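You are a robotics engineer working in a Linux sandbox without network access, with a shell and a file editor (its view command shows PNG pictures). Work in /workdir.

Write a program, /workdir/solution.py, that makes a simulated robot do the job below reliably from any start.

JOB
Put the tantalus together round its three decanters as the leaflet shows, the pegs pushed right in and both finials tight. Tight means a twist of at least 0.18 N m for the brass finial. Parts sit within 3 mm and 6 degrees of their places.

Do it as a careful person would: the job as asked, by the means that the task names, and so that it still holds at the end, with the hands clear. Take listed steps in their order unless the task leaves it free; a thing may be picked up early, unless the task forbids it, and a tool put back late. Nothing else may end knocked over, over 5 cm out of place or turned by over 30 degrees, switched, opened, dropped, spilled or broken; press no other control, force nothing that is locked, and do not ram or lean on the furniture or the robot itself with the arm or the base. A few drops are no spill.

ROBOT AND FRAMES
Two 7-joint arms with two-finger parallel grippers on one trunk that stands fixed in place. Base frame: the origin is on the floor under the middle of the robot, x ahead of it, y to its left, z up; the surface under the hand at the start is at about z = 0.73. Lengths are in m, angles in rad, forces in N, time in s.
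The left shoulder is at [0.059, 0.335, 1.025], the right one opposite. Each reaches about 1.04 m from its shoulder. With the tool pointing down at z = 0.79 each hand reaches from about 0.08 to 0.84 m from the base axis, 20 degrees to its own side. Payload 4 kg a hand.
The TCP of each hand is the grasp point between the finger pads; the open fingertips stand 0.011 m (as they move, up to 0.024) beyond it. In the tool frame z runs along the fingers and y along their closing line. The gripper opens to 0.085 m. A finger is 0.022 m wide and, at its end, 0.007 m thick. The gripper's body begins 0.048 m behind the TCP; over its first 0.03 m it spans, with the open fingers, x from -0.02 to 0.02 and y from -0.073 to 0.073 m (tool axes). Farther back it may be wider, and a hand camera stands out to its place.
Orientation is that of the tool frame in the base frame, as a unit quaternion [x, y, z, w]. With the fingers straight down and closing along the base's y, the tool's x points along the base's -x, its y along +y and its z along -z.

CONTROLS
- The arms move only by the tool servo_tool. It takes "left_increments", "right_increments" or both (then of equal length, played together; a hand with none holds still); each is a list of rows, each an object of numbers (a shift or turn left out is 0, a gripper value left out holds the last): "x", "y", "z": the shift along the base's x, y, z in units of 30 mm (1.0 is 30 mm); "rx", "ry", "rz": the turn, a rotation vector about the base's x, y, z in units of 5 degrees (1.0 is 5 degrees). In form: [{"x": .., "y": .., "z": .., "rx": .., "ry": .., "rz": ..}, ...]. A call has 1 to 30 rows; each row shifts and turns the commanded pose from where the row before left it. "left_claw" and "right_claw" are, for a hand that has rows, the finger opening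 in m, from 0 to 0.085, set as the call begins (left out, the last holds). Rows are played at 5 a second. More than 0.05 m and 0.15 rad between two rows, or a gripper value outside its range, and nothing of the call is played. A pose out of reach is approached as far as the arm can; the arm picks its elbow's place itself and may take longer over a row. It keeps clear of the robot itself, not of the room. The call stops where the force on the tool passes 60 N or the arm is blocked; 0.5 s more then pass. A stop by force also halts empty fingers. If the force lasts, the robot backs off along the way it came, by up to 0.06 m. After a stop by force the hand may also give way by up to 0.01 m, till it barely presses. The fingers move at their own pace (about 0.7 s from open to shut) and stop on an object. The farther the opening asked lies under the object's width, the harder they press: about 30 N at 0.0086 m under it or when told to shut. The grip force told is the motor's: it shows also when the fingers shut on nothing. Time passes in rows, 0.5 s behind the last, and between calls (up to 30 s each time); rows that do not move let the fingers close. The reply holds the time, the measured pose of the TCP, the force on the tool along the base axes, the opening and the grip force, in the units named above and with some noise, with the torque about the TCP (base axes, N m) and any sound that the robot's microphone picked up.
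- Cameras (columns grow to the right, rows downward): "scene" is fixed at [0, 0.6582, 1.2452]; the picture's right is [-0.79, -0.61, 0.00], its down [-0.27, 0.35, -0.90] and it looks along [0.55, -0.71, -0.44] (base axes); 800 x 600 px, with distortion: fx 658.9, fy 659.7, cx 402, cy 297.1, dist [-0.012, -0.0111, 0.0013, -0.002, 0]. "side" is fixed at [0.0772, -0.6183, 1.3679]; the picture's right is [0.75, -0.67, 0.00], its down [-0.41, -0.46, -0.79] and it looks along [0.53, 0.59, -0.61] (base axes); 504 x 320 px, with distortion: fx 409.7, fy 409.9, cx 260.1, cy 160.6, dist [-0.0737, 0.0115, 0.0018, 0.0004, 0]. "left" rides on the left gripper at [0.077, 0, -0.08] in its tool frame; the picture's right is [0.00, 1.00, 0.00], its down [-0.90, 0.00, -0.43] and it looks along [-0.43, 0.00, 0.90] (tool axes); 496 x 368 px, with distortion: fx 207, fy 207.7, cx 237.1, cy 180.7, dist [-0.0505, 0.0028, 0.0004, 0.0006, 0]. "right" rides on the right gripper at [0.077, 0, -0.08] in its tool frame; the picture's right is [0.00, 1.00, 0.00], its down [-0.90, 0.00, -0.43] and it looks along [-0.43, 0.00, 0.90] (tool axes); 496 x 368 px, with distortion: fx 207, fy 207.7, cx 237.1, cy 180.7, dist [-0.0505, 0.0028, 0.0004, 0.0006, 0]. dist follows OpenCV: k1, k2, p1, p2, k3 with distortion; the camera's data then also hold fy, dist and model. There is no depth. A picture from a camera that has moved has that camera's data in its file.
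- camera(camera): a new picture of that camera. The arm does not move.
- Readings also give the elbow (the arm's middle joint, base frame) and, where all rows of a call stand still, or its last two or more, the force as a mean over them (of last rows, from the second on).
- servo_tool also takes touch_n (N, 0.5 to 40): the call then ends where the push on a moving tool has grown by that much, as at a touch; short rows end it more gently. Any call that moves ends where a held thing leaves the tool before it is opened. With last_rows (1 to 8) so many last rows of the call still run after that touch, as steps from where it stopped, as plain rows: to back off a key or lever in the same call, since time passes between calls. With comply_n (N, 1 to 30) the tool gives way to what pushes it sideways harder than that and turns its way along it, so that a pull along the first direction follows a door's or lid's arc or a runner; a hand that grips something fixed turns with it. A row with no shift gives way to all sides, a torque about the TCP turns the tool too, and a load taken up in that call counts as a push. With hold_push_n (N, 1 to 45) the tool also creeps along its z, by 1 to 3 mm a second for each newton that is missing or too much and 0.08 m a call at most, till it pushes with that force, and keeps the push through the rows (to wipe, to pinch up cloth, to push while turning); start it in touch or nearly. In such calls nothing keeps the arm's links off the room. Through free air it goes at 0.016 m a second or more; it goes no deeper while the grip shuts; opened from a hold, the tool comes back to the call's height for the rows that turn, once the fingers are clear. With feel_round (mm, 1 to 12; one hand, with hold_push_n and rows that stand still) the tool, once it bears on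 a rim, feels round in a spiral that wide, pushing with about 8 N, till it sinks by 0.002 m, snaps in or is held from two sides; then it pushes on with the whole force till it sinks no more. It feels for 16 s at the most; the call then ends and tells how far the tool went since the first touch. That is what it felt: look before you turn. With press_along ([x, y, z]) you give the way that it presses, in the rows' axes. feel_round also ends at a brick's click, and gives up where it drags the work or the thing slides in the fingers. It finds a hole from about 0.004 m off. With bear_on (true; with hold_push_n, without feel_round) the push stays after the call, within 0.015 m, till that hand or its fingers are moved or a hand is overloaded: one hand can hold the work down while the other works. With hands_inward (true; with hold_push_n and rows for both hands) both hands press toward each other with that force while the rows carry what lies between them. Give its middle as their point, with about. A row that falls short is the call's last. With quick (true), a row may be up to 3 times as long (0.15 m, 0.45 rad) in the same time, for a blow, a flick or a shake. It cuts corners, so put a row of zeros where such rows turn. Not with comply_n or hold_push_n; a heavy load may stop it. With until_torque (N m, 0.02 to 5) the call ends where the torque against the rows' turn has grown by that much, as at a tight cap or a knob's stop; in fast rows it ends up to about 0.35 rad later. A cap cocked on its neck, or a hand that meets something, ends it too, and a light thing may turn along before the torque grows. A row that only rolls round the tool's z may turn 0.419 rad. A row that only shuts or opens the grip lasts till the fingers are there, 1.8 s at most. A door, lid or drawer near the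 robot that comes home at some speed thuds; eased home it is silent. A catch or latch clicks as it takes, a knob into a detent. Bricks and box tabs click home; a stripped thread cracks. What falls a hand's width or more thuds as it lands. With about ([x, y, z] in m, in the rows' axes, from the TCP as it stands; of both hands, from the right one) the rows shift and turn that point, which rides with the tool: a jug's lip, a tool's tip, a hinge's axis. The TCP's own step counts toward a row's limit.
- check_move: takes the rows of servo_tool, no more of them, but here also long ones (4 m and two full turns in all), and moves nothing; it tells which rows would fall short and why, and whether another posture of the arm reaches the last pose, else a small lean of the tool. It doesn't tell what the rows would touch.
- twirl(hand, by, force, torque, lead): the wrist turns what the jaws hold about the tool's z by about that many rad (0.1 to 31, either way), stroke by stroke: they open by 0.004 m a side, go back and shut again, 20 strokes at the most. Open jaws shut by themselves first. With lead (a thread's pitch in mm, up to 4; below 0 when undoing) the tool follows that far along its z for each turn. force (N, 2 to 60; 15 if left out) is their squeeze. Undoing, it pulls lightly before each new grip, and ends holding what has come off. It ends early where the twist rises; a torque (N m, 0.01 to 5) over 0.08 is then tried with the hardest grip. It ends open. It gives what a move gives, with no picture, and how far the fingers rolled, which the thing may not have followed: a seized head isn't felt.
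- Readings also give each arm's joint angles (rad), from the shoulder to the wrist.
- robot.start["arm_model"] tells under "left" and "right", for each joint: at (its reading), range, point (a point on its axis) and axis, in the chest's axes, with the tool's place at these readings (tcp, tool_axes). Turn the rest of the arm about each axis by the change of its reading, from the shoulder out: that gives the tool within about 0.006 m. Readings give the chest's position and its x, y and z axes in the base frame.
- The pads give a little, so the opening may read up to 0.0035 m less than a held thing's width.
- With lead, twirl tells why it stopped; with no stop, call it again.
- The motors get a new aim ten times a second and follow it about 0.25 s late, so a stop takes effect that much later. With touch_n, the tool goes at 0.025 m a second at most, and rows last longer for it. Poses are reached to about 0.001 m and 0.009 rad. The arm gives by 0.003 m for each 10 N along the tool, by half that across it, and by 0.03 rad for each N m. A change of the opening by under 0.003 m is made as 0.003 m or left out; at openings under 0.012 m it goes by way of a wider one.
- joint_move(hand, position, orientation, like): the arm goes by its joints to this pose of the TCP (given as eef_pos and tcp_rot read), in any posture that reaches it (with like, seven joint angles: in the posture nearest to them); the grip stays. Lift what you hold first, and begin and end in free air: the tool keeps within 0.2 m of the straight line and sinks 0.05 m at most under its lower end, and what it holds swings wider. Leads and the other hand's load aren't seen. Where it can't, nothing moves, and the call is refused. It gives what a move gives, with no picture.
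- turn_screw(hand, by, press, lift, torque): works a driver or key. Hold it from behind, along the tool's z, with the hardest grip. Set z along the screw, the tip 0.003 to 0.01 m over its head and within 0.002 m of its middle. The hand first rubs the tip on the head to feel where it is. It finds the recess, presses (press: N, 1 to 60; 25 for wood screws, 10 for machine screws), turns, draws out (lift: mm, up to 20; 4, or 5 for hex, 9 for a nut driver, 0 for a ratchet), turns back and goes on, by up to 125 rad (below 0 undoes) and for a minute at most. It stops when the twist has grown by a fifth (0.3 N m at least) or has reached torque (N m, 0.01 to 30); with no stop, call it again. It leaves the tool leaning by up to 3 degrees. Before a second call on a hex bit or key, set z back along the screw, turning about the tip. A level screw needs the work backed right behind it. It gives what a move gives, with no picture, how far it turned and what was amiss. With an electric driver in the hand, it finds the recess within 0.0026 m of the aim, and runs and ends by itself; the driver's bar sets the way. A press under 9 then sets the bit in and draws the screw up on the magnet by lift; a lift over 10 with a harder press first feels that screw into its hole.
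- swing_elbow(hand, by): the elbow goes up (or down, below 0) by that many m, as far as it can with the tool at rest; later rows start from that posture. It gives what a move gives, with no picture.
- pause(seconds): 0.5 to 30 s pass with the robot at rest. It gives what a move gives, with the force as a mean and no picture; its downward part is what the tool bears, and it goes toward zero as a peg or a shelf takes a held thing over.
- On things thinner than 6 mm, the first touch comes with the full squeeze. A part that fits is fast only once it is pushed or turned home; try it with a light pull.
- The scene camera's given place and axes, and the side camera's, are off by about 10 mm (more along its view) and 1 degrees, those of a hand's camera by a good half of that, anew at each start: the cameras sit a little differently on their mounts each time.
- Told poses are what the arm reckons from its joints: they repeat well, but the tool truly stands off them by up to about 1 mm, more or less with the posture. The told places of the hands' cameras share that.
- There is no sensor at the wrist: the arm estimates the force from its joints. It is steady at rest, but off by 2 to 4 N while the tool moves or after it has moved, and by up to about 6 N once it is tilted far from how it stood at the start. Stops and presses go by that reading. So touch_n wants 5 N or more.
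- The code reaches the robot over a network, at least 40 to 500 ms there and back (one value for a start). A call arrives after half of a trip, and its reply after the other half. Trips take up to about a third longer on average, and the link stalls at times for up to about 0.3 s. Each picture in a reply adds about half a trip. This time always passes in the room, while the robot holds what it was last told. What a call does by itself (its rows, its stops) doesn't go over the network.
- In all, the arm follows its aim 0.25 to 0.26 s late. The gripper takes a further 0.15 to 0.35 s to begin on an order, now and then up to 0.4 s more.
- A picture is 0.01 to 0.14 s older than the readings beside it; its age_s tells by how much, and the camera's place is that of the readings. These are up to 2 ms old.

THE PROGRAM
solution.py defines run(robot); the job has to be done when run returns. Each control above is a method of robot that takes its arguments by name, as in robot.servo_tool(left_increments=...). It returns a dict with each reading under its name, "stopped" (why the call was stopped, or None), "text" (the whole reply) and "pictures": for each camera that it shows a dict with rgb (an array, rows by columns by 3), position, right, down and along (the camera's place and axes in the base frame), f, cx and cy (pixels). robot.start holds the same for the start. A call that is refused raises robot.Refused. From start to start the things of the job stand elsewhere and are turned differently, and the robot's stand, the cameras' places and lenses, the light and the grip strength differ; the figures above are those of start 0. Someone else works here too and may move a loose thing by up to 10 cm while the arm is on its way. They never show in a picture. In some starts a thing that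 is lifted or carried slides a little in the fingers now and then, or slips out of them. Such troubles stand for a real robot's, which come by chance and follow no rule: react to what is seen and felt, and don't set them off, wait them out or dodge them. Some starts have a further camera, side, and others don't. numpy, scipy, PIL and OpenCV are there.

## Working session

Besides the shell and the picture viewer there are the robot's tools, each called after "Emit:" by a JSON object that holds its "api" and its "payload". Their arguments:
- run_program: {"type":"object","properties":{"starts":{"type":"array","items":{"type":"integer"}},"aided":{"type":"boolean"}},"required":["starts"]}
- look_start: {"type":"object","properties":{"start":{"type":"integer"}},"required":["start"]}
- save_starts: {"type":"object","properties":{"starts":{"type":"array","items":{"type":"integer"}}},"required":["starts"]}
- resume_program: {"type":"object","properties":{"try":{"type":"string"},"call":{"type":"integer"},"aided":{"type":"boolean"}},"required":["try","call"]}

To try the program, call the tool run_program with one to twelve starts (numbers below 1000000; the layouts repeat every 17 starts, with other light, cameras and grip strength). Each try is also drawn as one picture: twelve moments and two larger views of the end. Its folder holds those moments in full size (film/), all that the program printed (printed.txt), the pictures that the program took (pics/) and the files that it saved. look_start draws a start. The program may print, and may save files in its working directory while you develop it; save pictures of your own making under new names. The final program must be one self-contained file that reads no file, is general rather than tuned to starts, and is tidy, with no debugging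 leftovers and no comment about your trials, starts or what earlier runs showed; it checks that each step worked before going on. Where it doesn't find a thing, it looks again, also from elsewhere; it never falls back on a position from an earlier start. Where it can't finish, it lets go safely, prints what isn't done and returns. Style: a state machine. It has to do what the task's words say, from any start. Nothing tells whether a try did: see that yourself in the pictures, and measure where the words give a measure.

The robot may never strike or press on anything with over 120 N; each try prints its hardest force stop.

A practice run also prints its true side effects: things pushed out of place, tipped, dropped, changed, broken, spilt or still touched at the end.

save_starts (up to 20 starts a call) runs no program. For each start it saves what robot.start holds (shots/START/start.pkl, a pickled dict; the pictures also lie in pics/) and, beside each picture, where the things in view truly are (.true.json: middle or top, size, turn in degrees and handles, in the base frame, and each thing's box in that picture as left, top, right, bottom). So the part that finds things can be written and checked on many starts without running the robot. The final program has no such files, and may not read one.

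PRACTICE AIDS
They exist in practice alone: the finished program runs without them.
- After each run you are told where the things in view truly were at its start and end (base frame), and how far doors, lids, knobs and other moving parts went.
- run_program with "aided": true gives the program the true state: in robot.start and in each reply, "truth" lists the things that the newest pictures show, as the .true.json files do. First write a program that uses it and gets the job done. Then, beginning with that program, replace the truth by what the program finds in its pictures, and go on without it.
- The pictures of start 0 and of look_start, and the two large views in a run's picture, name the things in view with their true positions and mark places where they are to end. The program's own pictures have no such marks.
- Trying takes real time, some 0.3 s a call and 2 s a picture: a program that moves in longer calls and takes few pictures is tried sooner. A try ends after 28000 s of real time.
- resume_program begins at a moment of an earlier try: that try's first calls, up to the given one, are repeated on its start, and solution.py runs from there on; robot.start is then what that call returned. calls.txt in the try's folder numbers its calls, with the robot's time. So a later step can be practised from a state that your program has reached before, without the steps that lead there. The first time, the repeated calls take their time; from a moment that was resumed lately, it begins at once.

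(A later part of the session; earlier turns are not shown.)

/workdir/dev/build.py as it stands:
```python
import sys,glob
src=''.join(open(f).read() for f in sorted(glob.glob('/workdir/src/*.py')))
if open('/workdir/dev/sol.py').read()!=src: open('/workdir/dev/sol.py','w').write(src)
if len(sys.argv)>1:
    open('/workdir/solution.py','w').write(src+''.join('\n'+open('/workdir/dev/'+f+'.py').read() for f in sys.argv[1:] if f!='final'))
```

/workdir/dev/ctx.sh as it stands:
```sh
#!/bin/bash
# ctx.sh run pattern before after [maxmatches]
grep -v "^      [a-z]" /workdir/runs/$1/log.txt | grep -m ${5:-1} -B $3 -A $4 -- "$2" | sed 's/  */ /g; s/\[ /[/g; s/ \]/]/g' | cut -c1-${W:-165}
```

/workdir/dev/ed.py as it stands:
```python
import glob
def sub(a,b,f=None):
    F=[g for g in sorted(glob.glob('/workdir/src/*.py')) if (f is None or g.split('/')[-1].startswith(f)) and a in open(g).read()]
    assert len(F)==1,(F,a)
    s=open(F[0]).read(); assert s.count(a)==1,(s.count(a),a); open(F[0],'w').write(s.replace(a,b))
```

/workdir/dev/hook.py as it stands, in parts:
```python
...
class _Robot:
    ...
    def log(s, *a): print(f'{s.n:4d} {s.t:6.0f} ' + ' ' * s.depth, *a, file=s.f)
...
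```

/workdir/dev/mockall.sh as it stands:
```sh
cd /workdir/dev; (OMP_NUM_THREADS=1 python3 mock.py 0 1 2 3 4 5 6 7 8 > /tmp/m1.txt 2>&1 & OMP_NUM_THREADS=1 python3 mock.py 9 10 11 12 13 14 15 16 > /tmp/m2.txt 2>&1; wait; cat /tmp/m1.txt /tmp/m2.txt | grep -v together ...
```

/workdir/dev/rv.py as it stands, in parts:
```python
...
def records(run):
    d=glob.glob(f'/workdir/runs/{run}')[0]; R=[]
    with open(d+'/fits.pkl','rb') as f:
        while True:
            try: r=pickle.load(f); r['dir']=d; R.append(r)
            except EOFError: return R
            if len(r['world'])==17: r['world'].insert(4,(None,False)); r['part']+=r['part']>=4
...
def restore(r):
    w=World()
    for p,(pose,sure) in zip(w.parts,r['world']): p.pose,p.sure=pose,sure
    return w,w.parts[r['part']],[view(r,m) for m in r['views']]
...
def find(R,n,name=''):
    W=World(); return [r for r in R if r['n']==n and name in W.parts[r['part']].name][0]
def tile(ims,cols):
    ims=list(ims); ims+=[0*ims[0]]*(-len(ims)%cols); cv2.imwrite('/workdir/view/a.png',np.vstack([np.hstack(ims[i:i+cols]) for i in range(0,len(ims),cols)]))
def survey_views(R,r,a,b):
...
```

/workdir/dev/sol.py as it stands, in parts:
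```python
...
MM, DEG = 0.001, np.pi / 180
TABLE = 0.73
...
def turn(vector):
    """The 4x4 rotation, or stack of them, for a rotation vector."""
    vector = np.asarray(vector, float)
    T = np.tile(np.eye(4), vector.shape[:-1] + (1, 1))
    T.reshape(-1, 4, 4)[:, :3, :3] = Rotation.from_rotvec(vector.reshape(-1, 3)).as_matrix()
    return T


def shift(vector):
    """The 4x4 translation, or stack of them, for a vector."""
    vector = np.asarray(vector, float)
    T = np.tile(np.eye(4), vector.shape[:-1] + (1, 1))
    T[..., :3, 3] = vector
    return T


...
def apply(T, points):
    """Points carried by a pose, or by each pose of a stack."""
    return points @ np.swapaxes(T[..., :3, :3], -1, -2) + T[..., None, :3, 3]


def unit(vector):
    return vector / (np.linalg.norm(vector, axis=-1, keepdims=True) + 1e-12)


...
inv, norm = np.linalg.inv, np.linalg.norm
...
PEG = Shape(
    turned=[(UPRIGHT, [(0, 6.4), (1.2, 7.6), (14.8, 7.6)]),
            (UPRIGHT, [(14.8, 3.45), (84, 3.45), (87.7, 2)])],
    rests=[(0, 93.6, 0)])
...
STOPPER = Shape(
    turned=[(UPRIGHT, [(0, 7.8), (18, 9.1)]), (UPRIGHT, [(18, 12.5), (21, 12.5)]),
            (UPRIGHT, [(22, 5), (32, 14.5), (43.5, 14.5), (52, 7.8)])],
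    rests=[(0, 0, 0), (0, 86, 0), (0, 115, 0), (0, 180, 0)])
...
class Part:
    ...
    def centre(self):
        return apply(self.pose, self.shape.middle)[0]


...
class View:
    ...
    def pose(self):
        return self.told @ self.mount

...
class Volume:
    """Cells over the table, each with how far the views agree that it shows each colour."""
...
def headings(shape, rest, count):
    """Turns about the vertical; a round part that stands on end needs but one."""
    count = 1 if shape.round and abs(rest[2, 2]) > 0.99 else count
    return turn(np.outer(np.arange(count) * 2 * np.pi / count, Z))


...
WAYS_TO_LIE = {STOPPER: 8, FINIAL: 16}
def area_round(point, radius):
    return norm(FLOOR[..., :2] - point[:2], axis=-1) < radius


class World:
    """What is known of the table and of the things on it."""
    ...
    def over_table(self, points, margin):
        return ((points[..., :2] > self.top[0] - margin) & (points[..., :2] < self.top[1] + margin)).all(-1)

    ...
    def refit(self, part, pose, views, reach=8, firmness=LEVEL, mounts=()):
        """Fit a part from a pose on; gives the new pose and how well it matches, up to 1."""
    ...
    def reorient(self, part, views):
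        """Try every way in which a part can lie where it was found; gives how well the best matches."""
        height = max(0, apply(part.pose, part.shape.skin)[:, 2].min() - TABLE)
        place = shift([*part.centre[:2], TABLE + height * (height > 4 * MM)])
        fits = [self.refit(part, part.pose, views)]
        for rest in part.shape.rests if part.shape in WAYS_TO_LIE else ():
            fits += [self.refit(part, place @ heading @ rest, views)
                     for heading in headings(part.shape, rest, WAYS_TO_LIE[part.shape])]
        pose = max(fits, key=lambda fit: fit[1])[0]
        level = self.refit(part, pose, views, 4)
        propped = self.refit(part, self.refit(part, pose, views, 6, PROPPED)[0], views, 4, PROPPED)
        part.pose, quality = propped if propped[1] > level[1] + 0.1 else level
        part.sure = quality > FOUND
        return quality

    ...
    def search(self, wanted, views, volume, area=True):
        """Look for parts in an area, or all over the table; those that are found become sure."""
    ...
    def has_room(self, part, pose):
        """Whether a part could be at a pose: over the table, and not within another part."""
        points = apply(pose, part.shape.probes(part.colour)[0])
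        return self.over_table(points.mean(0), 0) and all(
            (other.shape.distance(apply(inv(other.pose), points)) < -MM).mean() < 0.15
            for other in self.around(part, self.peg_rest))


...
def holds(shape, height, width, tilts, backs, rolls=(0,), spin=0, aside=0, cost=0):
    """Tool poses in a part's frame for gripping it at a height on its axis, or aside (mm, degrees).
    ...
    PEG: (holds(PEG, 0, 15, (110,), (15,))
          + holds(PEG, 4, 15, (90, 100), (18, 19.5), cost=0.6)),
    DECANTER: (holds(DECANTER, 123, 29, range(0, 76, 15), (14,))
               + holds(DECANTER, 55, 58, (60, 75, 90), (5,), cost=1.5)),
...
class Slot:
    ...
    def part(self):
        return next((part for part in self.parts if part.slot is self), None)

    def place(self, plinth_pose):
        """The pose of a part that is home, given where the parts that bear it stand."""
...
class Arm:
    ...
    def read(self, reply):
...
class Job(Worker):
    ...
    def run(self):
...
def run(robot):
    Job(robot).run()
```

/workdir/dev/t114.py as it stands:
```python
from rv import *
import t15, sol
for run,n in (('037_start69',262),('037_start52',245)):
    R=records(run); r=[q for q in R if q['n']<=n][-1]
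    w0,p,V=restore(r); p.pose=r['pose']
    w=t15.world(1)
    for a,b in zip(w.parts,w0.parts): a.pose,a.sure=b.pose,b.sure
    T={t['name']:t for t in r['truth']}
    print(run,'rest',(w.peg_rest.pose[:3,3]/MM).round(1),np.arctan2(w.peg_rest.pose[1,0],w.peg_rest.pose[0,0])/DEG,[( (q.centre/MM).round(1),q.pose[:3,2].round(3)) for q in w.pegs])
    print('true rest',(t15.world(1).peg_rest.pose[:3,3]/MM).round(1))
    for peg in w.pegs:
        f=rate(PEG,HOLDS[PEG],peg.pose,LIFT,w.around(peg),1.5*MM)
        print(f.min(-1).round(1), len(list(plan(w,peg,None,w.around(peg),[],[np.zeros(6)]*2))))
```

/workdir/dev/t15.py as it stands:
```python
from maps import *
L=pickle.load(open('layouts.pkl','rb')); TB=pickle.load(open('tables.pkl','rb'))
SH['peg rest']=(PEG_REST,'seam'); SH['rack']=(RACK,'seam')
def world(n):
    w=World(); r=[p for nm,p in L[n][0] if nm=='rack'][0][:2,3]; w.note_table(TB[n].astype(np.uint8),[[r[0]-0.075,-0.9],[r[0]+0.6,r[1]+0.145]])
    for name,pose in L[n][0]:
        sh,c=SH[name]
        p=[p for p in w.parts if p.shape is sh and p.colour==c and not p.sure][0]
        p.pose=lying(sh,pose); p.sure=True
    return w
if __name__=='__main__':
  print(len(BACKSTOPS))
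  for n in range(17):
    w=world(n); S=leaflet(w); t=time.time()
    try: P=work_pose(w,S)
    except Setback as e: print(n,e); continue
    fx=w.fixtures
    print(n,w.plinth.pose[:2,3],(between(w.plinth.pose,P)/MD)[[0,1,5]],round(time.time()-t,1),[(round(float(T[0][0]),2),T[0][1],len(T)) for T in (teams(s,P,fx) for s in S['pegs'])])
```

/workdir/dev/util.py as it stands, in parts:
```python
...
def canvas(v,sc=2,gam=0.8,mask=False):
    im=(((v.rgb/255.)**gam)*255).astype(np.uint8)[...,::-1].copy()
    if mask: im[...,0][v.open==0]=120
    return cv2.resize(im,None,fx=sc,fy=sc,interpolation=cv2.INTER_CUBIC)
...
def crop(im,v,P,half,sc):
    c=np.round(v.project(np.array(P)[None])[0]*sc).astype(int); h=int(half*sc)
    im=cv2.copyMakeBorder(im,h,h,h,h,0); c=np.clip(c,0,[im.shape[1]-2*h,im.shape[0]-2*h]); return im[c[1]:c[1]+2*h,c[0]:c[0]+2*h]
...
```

```bash
cd /workdir/dev && for r in 037_start70 037_start109 037_start52 037_start69; do echo == $r; sed -n '/STOPPERS/,/ BAR /p' ../runs/$r/log.txt | grep "SETBACK\| take \|INJECT\|grip \|gone\|-> out\|-> \[.* .* .* .* .* .*\] F\|fit .*stopper" | sed 's/  */ /g; s/^ \([0-9]*\) [0-9]*/\1/' | awk -v r=$r 'r=="037_start69" || !/ fit /' | cut -c1-118 | sed 's/ F \[.*//' | awk '/take/ {printf "\n"} {printf "%s | ", $0} END {print ""}' | sed 's/[0-9]* -> //g'; done
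```

```text
== 037_start70

610 take red stopper right [395. -77. 778. 0. 0. 255.][ 583. -161. 915. 0. 0. 260.]  | 624 INJECT stopper [ 0. -0. 7.] | [-1.2 0.8 8. 0.1 -0.4 -0.4] | grip [ 0.1 0. 53.6] | [-0.1 -0.1 -0.5 0.1 -0.3 -0. ] | gone 11.9 22 | out 0.5 | gone 7.1 22 | 
704 take green stopper right [ 446. -407. 778. 0. 15. 285.][596. -93. 915. 0. 15. 290.]  | 717 INJECT stopper [-1. 3.7 1. ] | [ 0.8 0.4 2.2 -0.3 -0.2 -0. ] | grip [-9.3 0. 47.4] | [ 0.6 -0.6 5.8 -0.2 -0.5 0.1] | gone 0.4 21 | [ 0.5 0.1 1.8 -0.1 -0.1 -0. ] | grip [-9.3 0. 47.4] | [ 0.3 0.4 5.5 0. -0.3 0.1] | gone 0.3 22 | [ 0.2 -0.1 1.5 -0. -0.1 0. ] | grip [-9.3 0. 47.4] | [-0. 0.2 5.6 -0.1 -0.4 -0.1] | gone 0.6 23 | [1. 0.7 1.5 0.4 0. 0.1] | grip [-9.3 0. 47.4] | [ 1.2 0.1 5.4 -0.1 0.1 -0.1] | gone 0.1 22 | [-0.7 -0.2 1.3 -0.1 -0.2 0. ] | grip [-9.3 0. 47.4] | [ 0.2 1. -0.1 0.2 -0.3 0.2] | gone 12.1 22 | out 0.2 | 1001 gone 6.6 25 | 
1003 1510 take blue stopper right [595. 50. 778. 0. 0. 300.][ 570. -232. 915. 0. 0. 290.]  | 1012 1524 INJECT stopper [-0. 0. -4.] | 1040 [-0. -0.2 -3. 0. -0.2 0.1] | 1041 1563 SETBACK the blue stopper does not hang where it seems to | 1052 [ 0.2 0.3 -3.8 -0.2 -0.1 0. ] | 
1058 1590 take blue stopper right [535. 62. 778. 0. -15. 285.][ 570. -230. 915. 0. -15. 290.]  | 1071 1609 INJECT stopper [0. 0. 0.] | 1093 [ 0.1 -0.1 1.2 -0.1 -0.3 0.1] | 1094 grip [ 9.6 -0. 46.3] | 1115 [ 0.8 -0.1 4.5 0.3 0.2 0.1] | 1132 gone 14.9 21 | 1136 out 0.5 | 1153 gone 6.9 23 | 
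== 037_start109

663 take red stopper right [363. 183. 778. 0. 0. 180.][537. -87. 915. -0. -0. 180.]  | 676 INJECT stopper [ 0. -0.1 7. ] | [-0. 2.7 7.9 -0. 0.1 -0. ] | grip [ 0. -0. 54.] | [ 0.4 0.3 -0.2 0.2 -0.1 -0.2] | gone 11.9 23 | out 0.6 | gone 7.2 24 | 
749 take green stopper right [370. 272. 778. -0. -15. 135.][540. -16. 915. 0. -15. 135.]  | 762 INJECT stopper [-2.7 2.7 1. ] | [ 0.6 0.6 1.7 -0.3 0.5 0.1] | grip [ 9.5 0. 47.1] | [ 0.4 0.4 5.9 -0.4 -0.2 0. ] | gone 0.4 21 | [ 0.1 -0.4 1.7 -0. 0. -0. ] | grip [ 9.5 0. 47.1] | [ 0.6 0.3 5.6 -0. 0. -0. ] | gone 0.0 22 | [-0.2 -0.4 1.5 -0.3 0. 0.1] | grip [ 9.5 0. 47.1] | [-0.3 0.2 5.6 -0.3 0. 0. ] | gone 0.2 23 | [ 0.5 0.4 1.4 0.1 -0. 0. ] | grip [ 9.5 0. 47.1] | [ 0.1 -0.2 5.5 -0.4 0.2 0. ] | gone -0.1 21 | [ 0. -0.4 1.3 0.1 -0. -0.1] | grip [ 9.5 0. 47.1] | [1. 0.6 5.3 0. 0.1 0. ] | gone -0.2 21 | [ 0.5 0.8 1.7 0.1 -0.3 -0. ] | grip [ 9.5 0. 47.1] | [ 0.1 -0.1 5.4 0.2 0.1 -0. ] | gone 0.3 24 | 1007 [ 0.4 -0.2 1.4 0.1 -0.1 -0.1] | 1008 grip [ 9.5 0. 47.1] | 1019 [ 0.2 0.4 5.3 0.2 -0.1 0.3] | 1032 gone 0.1 23 | 1040 [ 0.6 0.2 1.2 -0.1 0.1 -0. ] | 1041 grip [ 9.5 0. 47.1] | 1063 [-0. 1.1 -0.1 0.4 -0.6 0.1] | 1076 gone 2.4 21 | 1080 out 10.5 | 1103 gone 16.9 24 | 
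1105 1846 take blue stopper right [438. 278. 778. 0. -15. 90.][ 537. -160. 915. 0. -15. 90.]  | 1114 1860 INJECT stopper [ 0. 1. -3.9] | 1131 [ 0.4 -0.1 -2.7 0.1 0. 0. ] | 1132 1891 SETBACK the blue stopper does not hang where it seems to | 1144 [ 0.2 -0.3 -3.7 -0. -0. -0.1] | 
1150 1924 take blue stopper right [ 550. -316. 778. 0. 0. 330.][ 537. -157. 915. -0. -0. 300.]  | 1163 1944 INJECT stopper [0. 0. 0.] | 1175 [ 0.2 -0.2 1.1 -0.1 0.1 0. ] | 1176 grip [-0.5 0. 48.2] | 1189 [ 0.9 0.2 0. -0. 0. 0.4] | 1200 gone 3.5 21 | 1204 out 9.2 | 1226 gone 16.1 25 | 
== 037_start52

1013 1869 take blue stopper right [484. 256. 778. -0. 15. 270.][ 615. -150. 915. 0. 15. 269.]  | 1026 1892 INJECT stopper [-0. -1.8 6.8] | 1053 [-0.3 0.4 7.7 -0.3 -0. 0.2] | 1054 grip [-11.1 -0. 51.8] | 1072 [ 0. -0.6 -1.7 -0.1 0.1 -0.4] | 1091 gone 19.5 17 | 1095 out -0.4 | 1114 gone 6.0 24 | 
1116 2044 take green stopper right [ 520. -407. 778. 0. 15. 270.][617. -6. 915. 0. 15. 269.]  | 1129 2065 INJECT stopper [-0. 3.9 1. ] | 1147 [ 0.5 -0.1 1.9 -0.1 -0.1 -0.2] | 1148 grip [-9.6 0. 47.2] | 1155 [ 0.1 0.3 6. -0.2 0.2 0.2] | 1169 gone 0.0 21 | 1193 [ 0.1 -0.6 2.1 0.2 0.1 0. ] | 1194 grip [-9.6 0. 47.3] | 1206 [ 0.4 1.3 1.4 0.3 -0.6 0.2] | 1223 gone 4.5 21 | 1227 out 9.7 | 1249 gone 9.1 22 | 1276 gone 5.9 34 | 
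1278 2328 take red stopper right [ 684. -363. 778. 0. 15. 270.][616. -79. 915. 0. 15. 269.]  | 1291 2350 INJECT stopper [-0. 1. -3.9] | 1312 [ 0.4 0.4 -3.1 -0.2 -0.1 -0.4] | 1313 2386 SETBACK the red stopper does not hang where it seems to | 1324 [ 0.4 -0.5 -4.3 0.2 -0.4 0.3] | 
1330 2414 take red stopper right [ 521. -403. 778. 0. -15. 270.][617. -75. 915. 0. -15. 299.]  | 1342 2433 INJECT stopper [0. 0. 0.] | 1355 [ 0.2 0.2 1.3 0.1 0. -0.1] | 1356 grip [ 9.9 0. 46.7] | 1370 [ 0.1 0.6 -0.2 0.1 -0.2 0.1] | 1388 gone 12.9 21 | 1392 out 0.2 | 1413 gone 5.3 22 | 
== 037_start69

964 take blue stopper right [484. 256. 778. -0. 15. 270.][ 632. -156. 915. -0. 15. 276.]  | 967 fit blue stopper q 0.00 x1 d [-0.9 -0.3 0. 0. 0. 0. ] err [-89.2 -36.4 13. ] tilt 0/86 | 967 SETBACK the blue stopper is not where it was | 
999 take green stopper right [ 521. -438. 778. -0. 15. 270.][619. -11. 915. -0. 15. 276.]  | 1002 1974 fit green stopper q 0.93 x1 d [ 0.5 -0.7 0. 0. 0. 0. ] err [ 0.2 -1.1 0. ] tilt 0/0 | 1008 1984 fit green stopper q 0.75 x2 d [-0.1 0.1 0. 0. 0. 0. ] err [ 0.1 -1. 0. ] tilt 0/0 | 1029 [0.7 0.2 0.5 0.2 0.1 0. ] | 1030 grip [-10.3 -0. 46.7] | 1056 [ 0.6 -0.2 -0.5 0.3 0. -0.1] | 1073 gone 13.2 21 | 1077 2104 fit green stopper q 0.71 x1 d [ 0.2 -0. -0.2 0. 0. -0. ] err [ 0.4 -0.7 -0.2] tilt 0/0 | 1077 out -0.2 | 1098 gone 7.5 24 | 
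1100 2151 take red stopper right [ 551. -362. 778. -0. 15. 270.][624. -83. 915. -0. 15. 276.]  | 1103 2156 fit red stopper q 0.93 x1 d [-0.3 -0.6 0. 0. 0. 0. ] err [ 0.4 -0.8 0. ] tilt 0/0 | 1109 2166 fit red stopper q 0.74 x2 d [-0.2 -0.2 0. 0. 0. 0. ] err [ 0.3 -1. 0. ] tilt 0/0 | 1125 [ 1.2 0. 0.7 0.2 -0.1 0. ] | 1126 grip [-10.1 -0. 47.1] | 1136 [ 0.4 0.2 -0.1 0.1 -0.2 0. ] | 1153 gone 13.7 20 | 1157 2256 fit red stopper q 0.70 x1 d [ 0.2 0.3 -0.3 -0. -0.1 -0. ] err [ 0.7 -0.8 -0.3] tilt 0/0 | 1157 out -0.3 | 1177 gone 6.4 23 | 
1179 2300 take blue stopper right [545. 293. 784. 0. 65. 180.][ 535. -434. 757. 0. -29. 90.] stop | 1182 2308 fit blue stopper q 0.67 x1 d [ 1.1 -0.8 0. 0. 0. -0. ] err [-11.6 -2.9 13. ] tilt 180/86 | 1187 2317 fit blue stopper q 0.49 x2 d [-0.3 0.1 0. -0. -0. -0. ] err [-11.9 -2.8 13. ] tilt 180/86 | 1193 2329 SETBACK the fingers did not get the blue stopper | 
1230 2406 take blue stopper right [543. 293. 780. 0. 80. 180.][ 535. -430. 758. 0. -14. 90.] stop | 1234 2422 fit blue stopper q 0.50 x1 d [-0.2 -0.4 0. 0. 0. 0. ] err [-13. -2.5 13. ] tilt 180/86 | 1238 2430 fit blue stopper q 0.42 x2 d [ 0. -0.1 0. 0. 0. 0. ] err [-12.9 -2.7 13. ] tilt 180/86 | 1244 2442 SETBACK the fingers did not get the blue stopper | 
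1290 2516 take finial right [ 486. -313. 756. 0. 15. 300.][ 567. -304. 756. 0. 15. 300.] stop | 1316 [ 0.4 0.3 -0.5 -0.4 0.1 -0. ] | 
1325 2595 take blue stopper right [548. 291. 756. 0. -41. 370.][ 628. -142. 917. 0. 45. 111.]  | 1328 2601 fit blue stopper q 0.84 x1 d [ 0.1 -0.2 -0. -0.1 -0. -0.9] err [-0.7 -0. -0.7] tilt 86/86 | 1334 2612 fit blue stopper q 0.81 x2 d [0.2 0.2 0.1 0.2 0.1 2.8] err [-0.6 0.2 -0.6] tilt 86/86 | 1353 [ 0.4 0.3 0.7 -0.1 -0.1 0.2] | 1354 grip [-26.9 -0. 44.3] | 1376 [ 0.4 -0.4 -1.8 0. -0.3 -0.1] | 1393 gone 11.7 21 | 1397 2726 fit blue stopper q 0.72 x1 d [ 0.9 0.4 -0.2 0. 0.1 0. ] err [ 0.9 0.2 -0.2] tilt 0/0 | 1397 out -0.2 | 1418 gone 7.9 24 | 
```

```bash
cd /workdir/dev && W=130 bash ctx.sh 037_start69 "SETBACK the blue stopper is not where" 0 26 | sed 's/ twist.*//' ; cat > t115.py <<'E'
from rv import *
R=records('037_start69'); r=find(R,967,'blue stopper'); w,p,_=restore(r)
V=survey_views(R,r,968,999); print([v.n for v in V])
c=np.array([0.573,0.292,0.745])
tile([crop(canvas(v,3,0.6),v,c,50,3).copy() for v in V],4)
p.sure=False
A=V[:-4] if len(V)>4 else V
w.table[:]=1; w.top=np.array([[0.4,-0.9],[1.0,0.33]])
w.search([p],A,Volume(A),area_round(p.centre,0.2)); print(p.sure,(p.centre/MM).round(),p.pose[:3,2].round(2))
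q=w.reorient(p,V[-4:]); print(q,(p.centre/MM).round(),p.pose[:3,2].round(2))
q=w.reorient(p,V[-4:]); print(q,(p.centre/MM).round(),p.pose[:3,2].round(2))
E
python3 t115.py
```

```text
 967 1908 SETBACK the blue stopper is not where it was
 967 1908 RECOVER cpu 165
 971 1919 go r [429 -469 1050 0 0 280] n2 6s
 971 1919 REVIEW cpu 165
 971 1919 SEEK cpu 165
 971 1919 look_round 
 973 1922 go l [484 259 910 0 0 30] n2 3s
 976 1926 go l [484 259 910 0 0 60] n2 3s
 979 1931 go l [484 259 910 0 0 150] n2 5s
 982 1936 go l [484 259 910 0 0 240] n2 5s
 983 1936 -> 4 views
 983 1936 look_round 
 986 1948 go l [556 293 837 0 0 30] n2 12s
 989 1952 go l [558 294 836 0 0 60] n2 4s
 992 1957 go l [558 294 836 0 0 150] n2 5s
 995 1962 go l [559 294 837 0 0 240] n2 5s
 996 1962 -> 4 views
 996 1962 SEEK cpu 170
 996 1962 MAKE_ROOM cpu 170
 996 1962 POSTS cpu 170
 996 1962 PEGS cpu 170
 996 1962 DECANTERS cpu 170
 996 1962 STOPPERS cpu 170
 998 1970 go l [430 470 1051 0 0 80] n2 8s
 999 1970 take green stopper right [521. -438. 778. -0. 15. 270.] -> [619. -11. 915. -0. 15. 276.] 
1001 1974 go r [520 -452 830 0 15 270] n2 4s
1002 1974 fit green stopper q 0.93 x1 d [0.5 -0.7 0. 0. 0. 0.] err [0.2 -1.1 0.] tilt 0/0
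[974, 977, 980, 983, 987, 990, 993, 996]
True [571. 295. 744.] [-0.98 -0.19  0.07]
0.7450980392156863 [571. 295. 744.] [-0.98 -0.18  0.07]
0.7303921568627451 [571. 295. 744.] [-0.98 -0.18  0.07]
```

View /workdir/view/a.png

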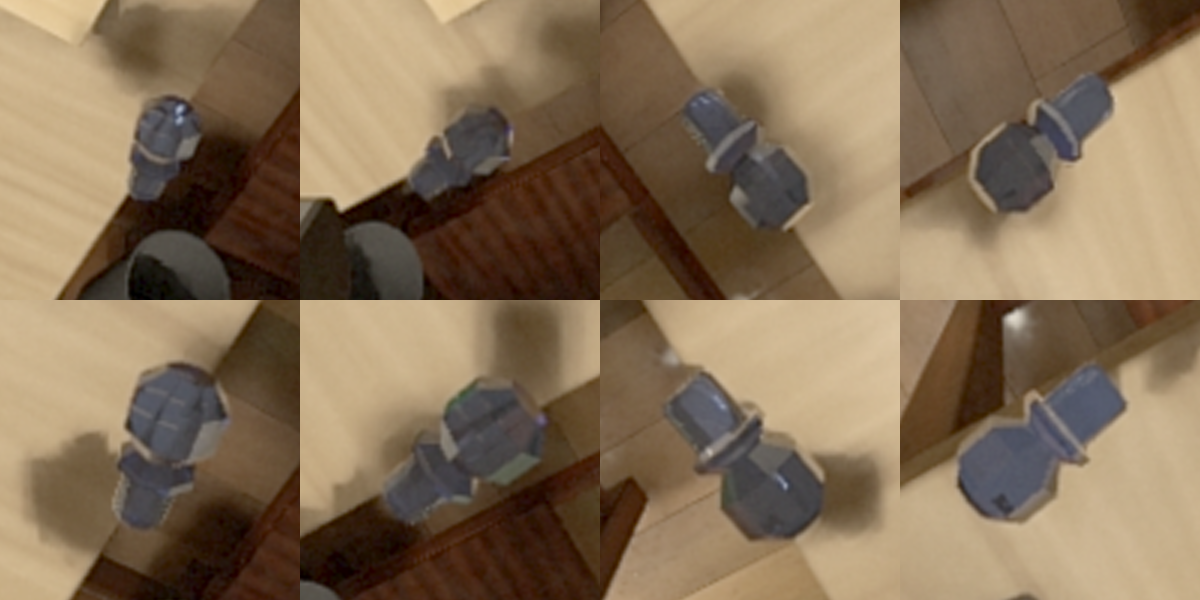

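```bash
cd /workdir/dev && sed -n 72,79p hook.py | cut -c1-300; grep -n "MOVED.*blue stopper" ../runs/037_start69/log.txt | cut -c1-150 | head; cat > t116.py <<'E'
from rv import *
R=records('037_start69'); last=None
for r in R:
    for t in r['truth']:
        if t['name']=='blue stopper':
            c=(tuple((np.array(t['centre'])/MM).round()),round(t['tilt']))
            if c!=last: print(r['n'],c)
            last=c; n=r['n']
    if r['n']>1000: break
r=find(R,967,'blue stopper'); w,p,_=restore(r)
V=survey_views(R,r,968,999)[-4:]
r2=find(R,1182,'blue stopper')
import sol
for reach in (8,16):
    p.pose=r2['prior']; place=shift([*p.centre[:2],TABLE]); t=time.time()
    fits=[w.refit(p,place@h@rest,V,reach) for rest in p.shape.rests for h in headings(p.shape,rest,8)]
    print(reach,round(time.time()-t,1),[(round(q,2),P[:3,2].round(1)) for P,q in sorted(fits,key=lambda f:-f[1])[:3]])
E
python3 t116.py; grep " take \| go " ../runs/037_start69/log.txt | awk '$1>856 && $1<967' | sed 's/  */ /g; s/ twist.*//' | cut -c1-120
```

```text
_look = Job.look
def _logged_look(self, arm):
    v = _look(self, arm); R = self.robot; v.meta = (R.n, arm.hand, v.told, v.tool, arm.width); v.truth = R.truth
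    for t in R.truth:
        R.all = [u for u in R.all if u['name'] != t['name'] or norm(np.subtract(u['centre'], t['centre'])) > 0.01] + [t]
    return v
Job.look = _logged_look
def _everything(R):
78 ((np.float64(484.0), np.float64(259.0), np.float64(756.0)), 0)
967 ((np.float64(572.0), np.float64(295.0), np.float64(743.0)), 86)
8 1.5 [(np.float64(0.55), array([ 0., -0., -1.])), (np.float64(0.31), array([-0.9, -0. , -0.4])), (np.float64(0.31), array([ 0.9,  0.1, -0.4]))]
16 1.4 [(np.float64(0.56), array([ 0., -0., -1.])), (np.float64(0.55), array([-1. , -0.1,  0.1])), (np.float64(0.47), array([-0.9, -0. , -0.4]))]
 860 1704 go r [ 430 -469 1050 0 0 280] n3 6s
 861 1704 take red decanter left [575. 230. 867. -0. -15. 30.] -> [621. -81. 887. 0. -15. 6.] 
 863 1710 go l [563 223 920 0 -15 30] n3 6s
 875 1732 go l [621 -80 912 0 -15 5] n3 5s
 890 1753 take blue decanter left [697. 255. 865. 0. 30. 90.] -> [ 630. -145. 885. -0. 30. 96.] 
 892 1760 go l [697 282 913 0 30 90] n3 7s
 906 1788 go l [ 630 -145 912 0 30 95] n4 8s
 923 1827 go l [ 430 470 1051 0 0 80] n3 16s
 924 1827 take green decanter left [794. 201. 867. 0. 15. 210.] -> [617. -5. 887. -0. 15. 96.] 
 926 1836 go l [782 193 920 0 15 210] n2 10s
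 939 1863 go l [617 -4 912 0 15 96] n4 8s
 963 1902 go l [ 430 471 1050 0 0 80] n4 7s
 964 1902 take blue stopper right [484. 256. 778. -0. 15. 270.] -> [ 632. -156. 915. -0. 15. 276.] 
 966 1908 go r [484 241 830 0 15 270] n2 6s
```

```bash
cd /workdir/dev && cat > t117.py <<'E'
from rv import *
import re
W=World(); rng=np.random.default_rng(0)
def variant(w,part,views,reach,top):
    height = max(0, apply(part.pose, part.shape.skin)[:, 2].min() - TABLE)
    place = shift([*part.centre[:2], TABLE + height * (height > 4 * MM)])
    starts=[part.pose]+[place@h@rest for rest in part.shape.rests for h in headings(part.shape,rest,WAYS_TO_LIE[part.shape])]
    fits=sorted((w.refit(part,s,views,reach) for s in starts),key=lambda f:-f[1])
    if top>1: fits=sorted((w.refit(part,s,views) for s,_ in fits[:top]),key=lambda f:-f[1])
    return w.refit(part,fits[0][0],views,4)
tot=Counter()
for f in sorted(glob.glob('/workdir/runs/02[3-9]*/log.txt')+glob.glob('/workdir/runs/03[5-7]*/log.txt'))[int(sys.argv[1])::2]:
    L=open(f).read().split('\n'); run=f.split('/')[-2]; R=None
    for i,l in enumerate(L):
        m=re.search(r'SETBACK the (?:fingers did not get the )?(\w+ stopper|finial)( slipped| is not where|$)',l)
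        if not m: continue
        S=[k for k in range(i,min(len(L),i+40)) if ' SEEK' in L[k]]
        if len(S)<2 or 'views' not in L[S[1]-1]: continue
        a=int([L[k] for k in range(S[0],S[1]) if 'look_round' in L[k]][-1].split()[0]); b=int(L[S[1]].split()[0])
        R=R or records(run)
        nxt=[r for r in R if r['n']>b and r['kind']=='follow' and W.parts[r['part']].name==m[1]]
        V=None
        for r in nxt:
            V=survey_views(R,r,a+1,b); c=apply(r['prior'],W.parts[r['part']].shape.middle)[0]
            if V and norm(np.mean([v.tool[:2,3] for v in V],0)-c[:2])<0.03: break
        else: continue
        T=[t for t in r['truth'] if m[1] in t['name'] and norm(t['centre']-c)<0.03]
        if not T: continue
        t=T[0]; w,p,_=restore(r); out=[]
        for trial in range(4):
            rest=p.shape.rests[trial]; off=unit(rng.normal(size=3)*(1,1,0))*(12 if p.shape is STOPPER else 5)*MM*(0.4,0.7,1,1)[trial]
            start=shift(np.r_[t['centre'][:2],TABLE]+off)@turn(Z*rng.uniform(0,6.3))@rest
            for k,(reach,top) in enumerate(((8,1),(8,4),(13,4))):
                p.pose=start; P,q=variant(w,p,V,reach,top)
                ok=norm(apply(P,p.shape.middle)[0]-t['centre'])<3*MM and abs(np.degrees(np.arccos(P[2,2].clip(-1,1)))-t['tilt'])<12
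                out.append(int(ok)); tot[p.name[-3:],k]+=ok
        print(run[1:],b,m[1][-7:],round(t['tilt']),round(t['centre'][2]/MM),np.reshape(out,(4,3)).sum(0),flush=True)
print(sorted((k,int(v)) for k,v in tot.items()))
E
(OMP_NUM_THREADS=1 timeout 560 python3 t117.py 0 > /tmp/a.txt 2>&1 & OMP_NUM_THREADS=1 timeout 560 python3 t117.py 1 > /tmp/b.txt 2>&1; wait; cat /tmp/a.txt /tmp/b.txt)
```

```text
27_start49 1007 finial 0 743 [4 4 4]
29_start60 351 stopper 0 756 [2 3 4]
37_start69 232 finial 139 742 [4 4 4]
37_start69 996 stopper 86 743 [1 3 3]
37_start69 1226 stopper 86 743 [2 3 4]
37_start69 1276 stopper 86 743 [2 3 4]
[(('ial', 0), 8), (('ial', 1), 8), (('ial', 2), 8), (('per', 0), 7), (('per', 1), 12), (('per', 2), 15)]
25_start19 925 stopper 86 743 [3 3 4]
27_start50 966 finial 0 743 [4 4 4]
35_start115 859 stopper 86 743 [3 3 4]
35_start115 896 stopper 86 743 [3 3 4]
[(('ial', 0), 4), (('ial', 1), 4), (('ial', 2), 4), (('per', 0), 9), (('per', 1), 9), (('per', 2), 12)]
```

```bash
cd /workdir/dev && cat > e3.py <<'E'
from ed import sub
sub('''        fits = [self.refit(part, part.pose, views)]
        for rest in part.shape.rests if part.shape in WAYS_TO_LIE else ():
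            fits += [self.refit(part, place @ heading @ rest, views)
                     for heading in headings(part.shape, rest, WAYS_TO_LIE[part.shape])]
        pose = max(fits, key=lambda fit: fit[1])[0]
''','''        fits = [self.refit(part, part.pose, views)]
        if part.shape in WAYS_TO_LIE:
            rough = [self.refit(part, place @ heading @ rest, views, 13) for rest in part.shape.rests
                     for heading in headings(part.shape, rest, WAYS_TO_LIE[part.shape])]
            fits += [self.refit(part, pose, views) for pose, _ in sorted(rough, key=lambda fit: -fit[1])[:4]]
        pose = max(fits, key=lambda fit: fit[1])[0]
''')
sub("self.over_table(points.mean(0), 0) and","self.over_table(points.mean(0), 0.01) and")
sub('''          + holds(PEG, 4, 15, (90, 100), (18, 19.5), cost=0.6)),
''','''          + holds(PEG, 4, 15, (100,), (18, 19.5), cost=0.75)
          + holds(PEG, 2, 15, (90,), (18, 19.5), cost=0.75)),
''')
E
python3 e3.py; cd ..; python3 dev/build.py; cd dev; python3 t114.py | grep -v rest; cp /tmp/m1.txt /tmp/o1.txt; cp /tmp/m2.txt /tmp/o2.txt; bash mockall.sh | grep -v "{}$"; for k in 1 2; do diff <(grep == /tmp/o$k.txt | sed 's/sim.*leeway [^ ]*//') <(grep == /tmp/m$k.txt | sed 's/sim.*leeway [^ ]*//'); done
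```

```text
[[1.4 1.4 inf inf inf inf 1.1 1.1 1.1 1.1]
 [2.  2.  inf inf inf inf 1.1 1.1 1.1 1.1]] 12
[[1.1 1.1 inf inf inf inf 1.1 1.1 1.1 1.1]
 [inf inf inf inf inf inf 1.1 1.1 1.1 1.1]] 12
[[1.1 1.1 inf inf inf inf 1.1 1.1 1.1 1.1]
 [inf inf inf inf inf inf 1.1 1.1 1.1 1.1]] 12
[[1.4 1.4 inf inf inf inf 1.  1.  1.  1. ]
 [1.9 1.9 inf inf inf inf 1.  1.  1.  1. ]] 12
```

```bash
cd /workdir && python3 dev/build.py final && python3 dev/unused.py; awk '{ if (length($0)>m) m=length($0) } END {print m, NR}' solution.py; grep -n "truth\|open(\|pickle\|imwrite" solution.py | head; cp solution.py backup/solution_038_final.py; cp -r src backup/src_038
```

```text
once: []
attrs set()
116 18 95 2525
116 2525
```

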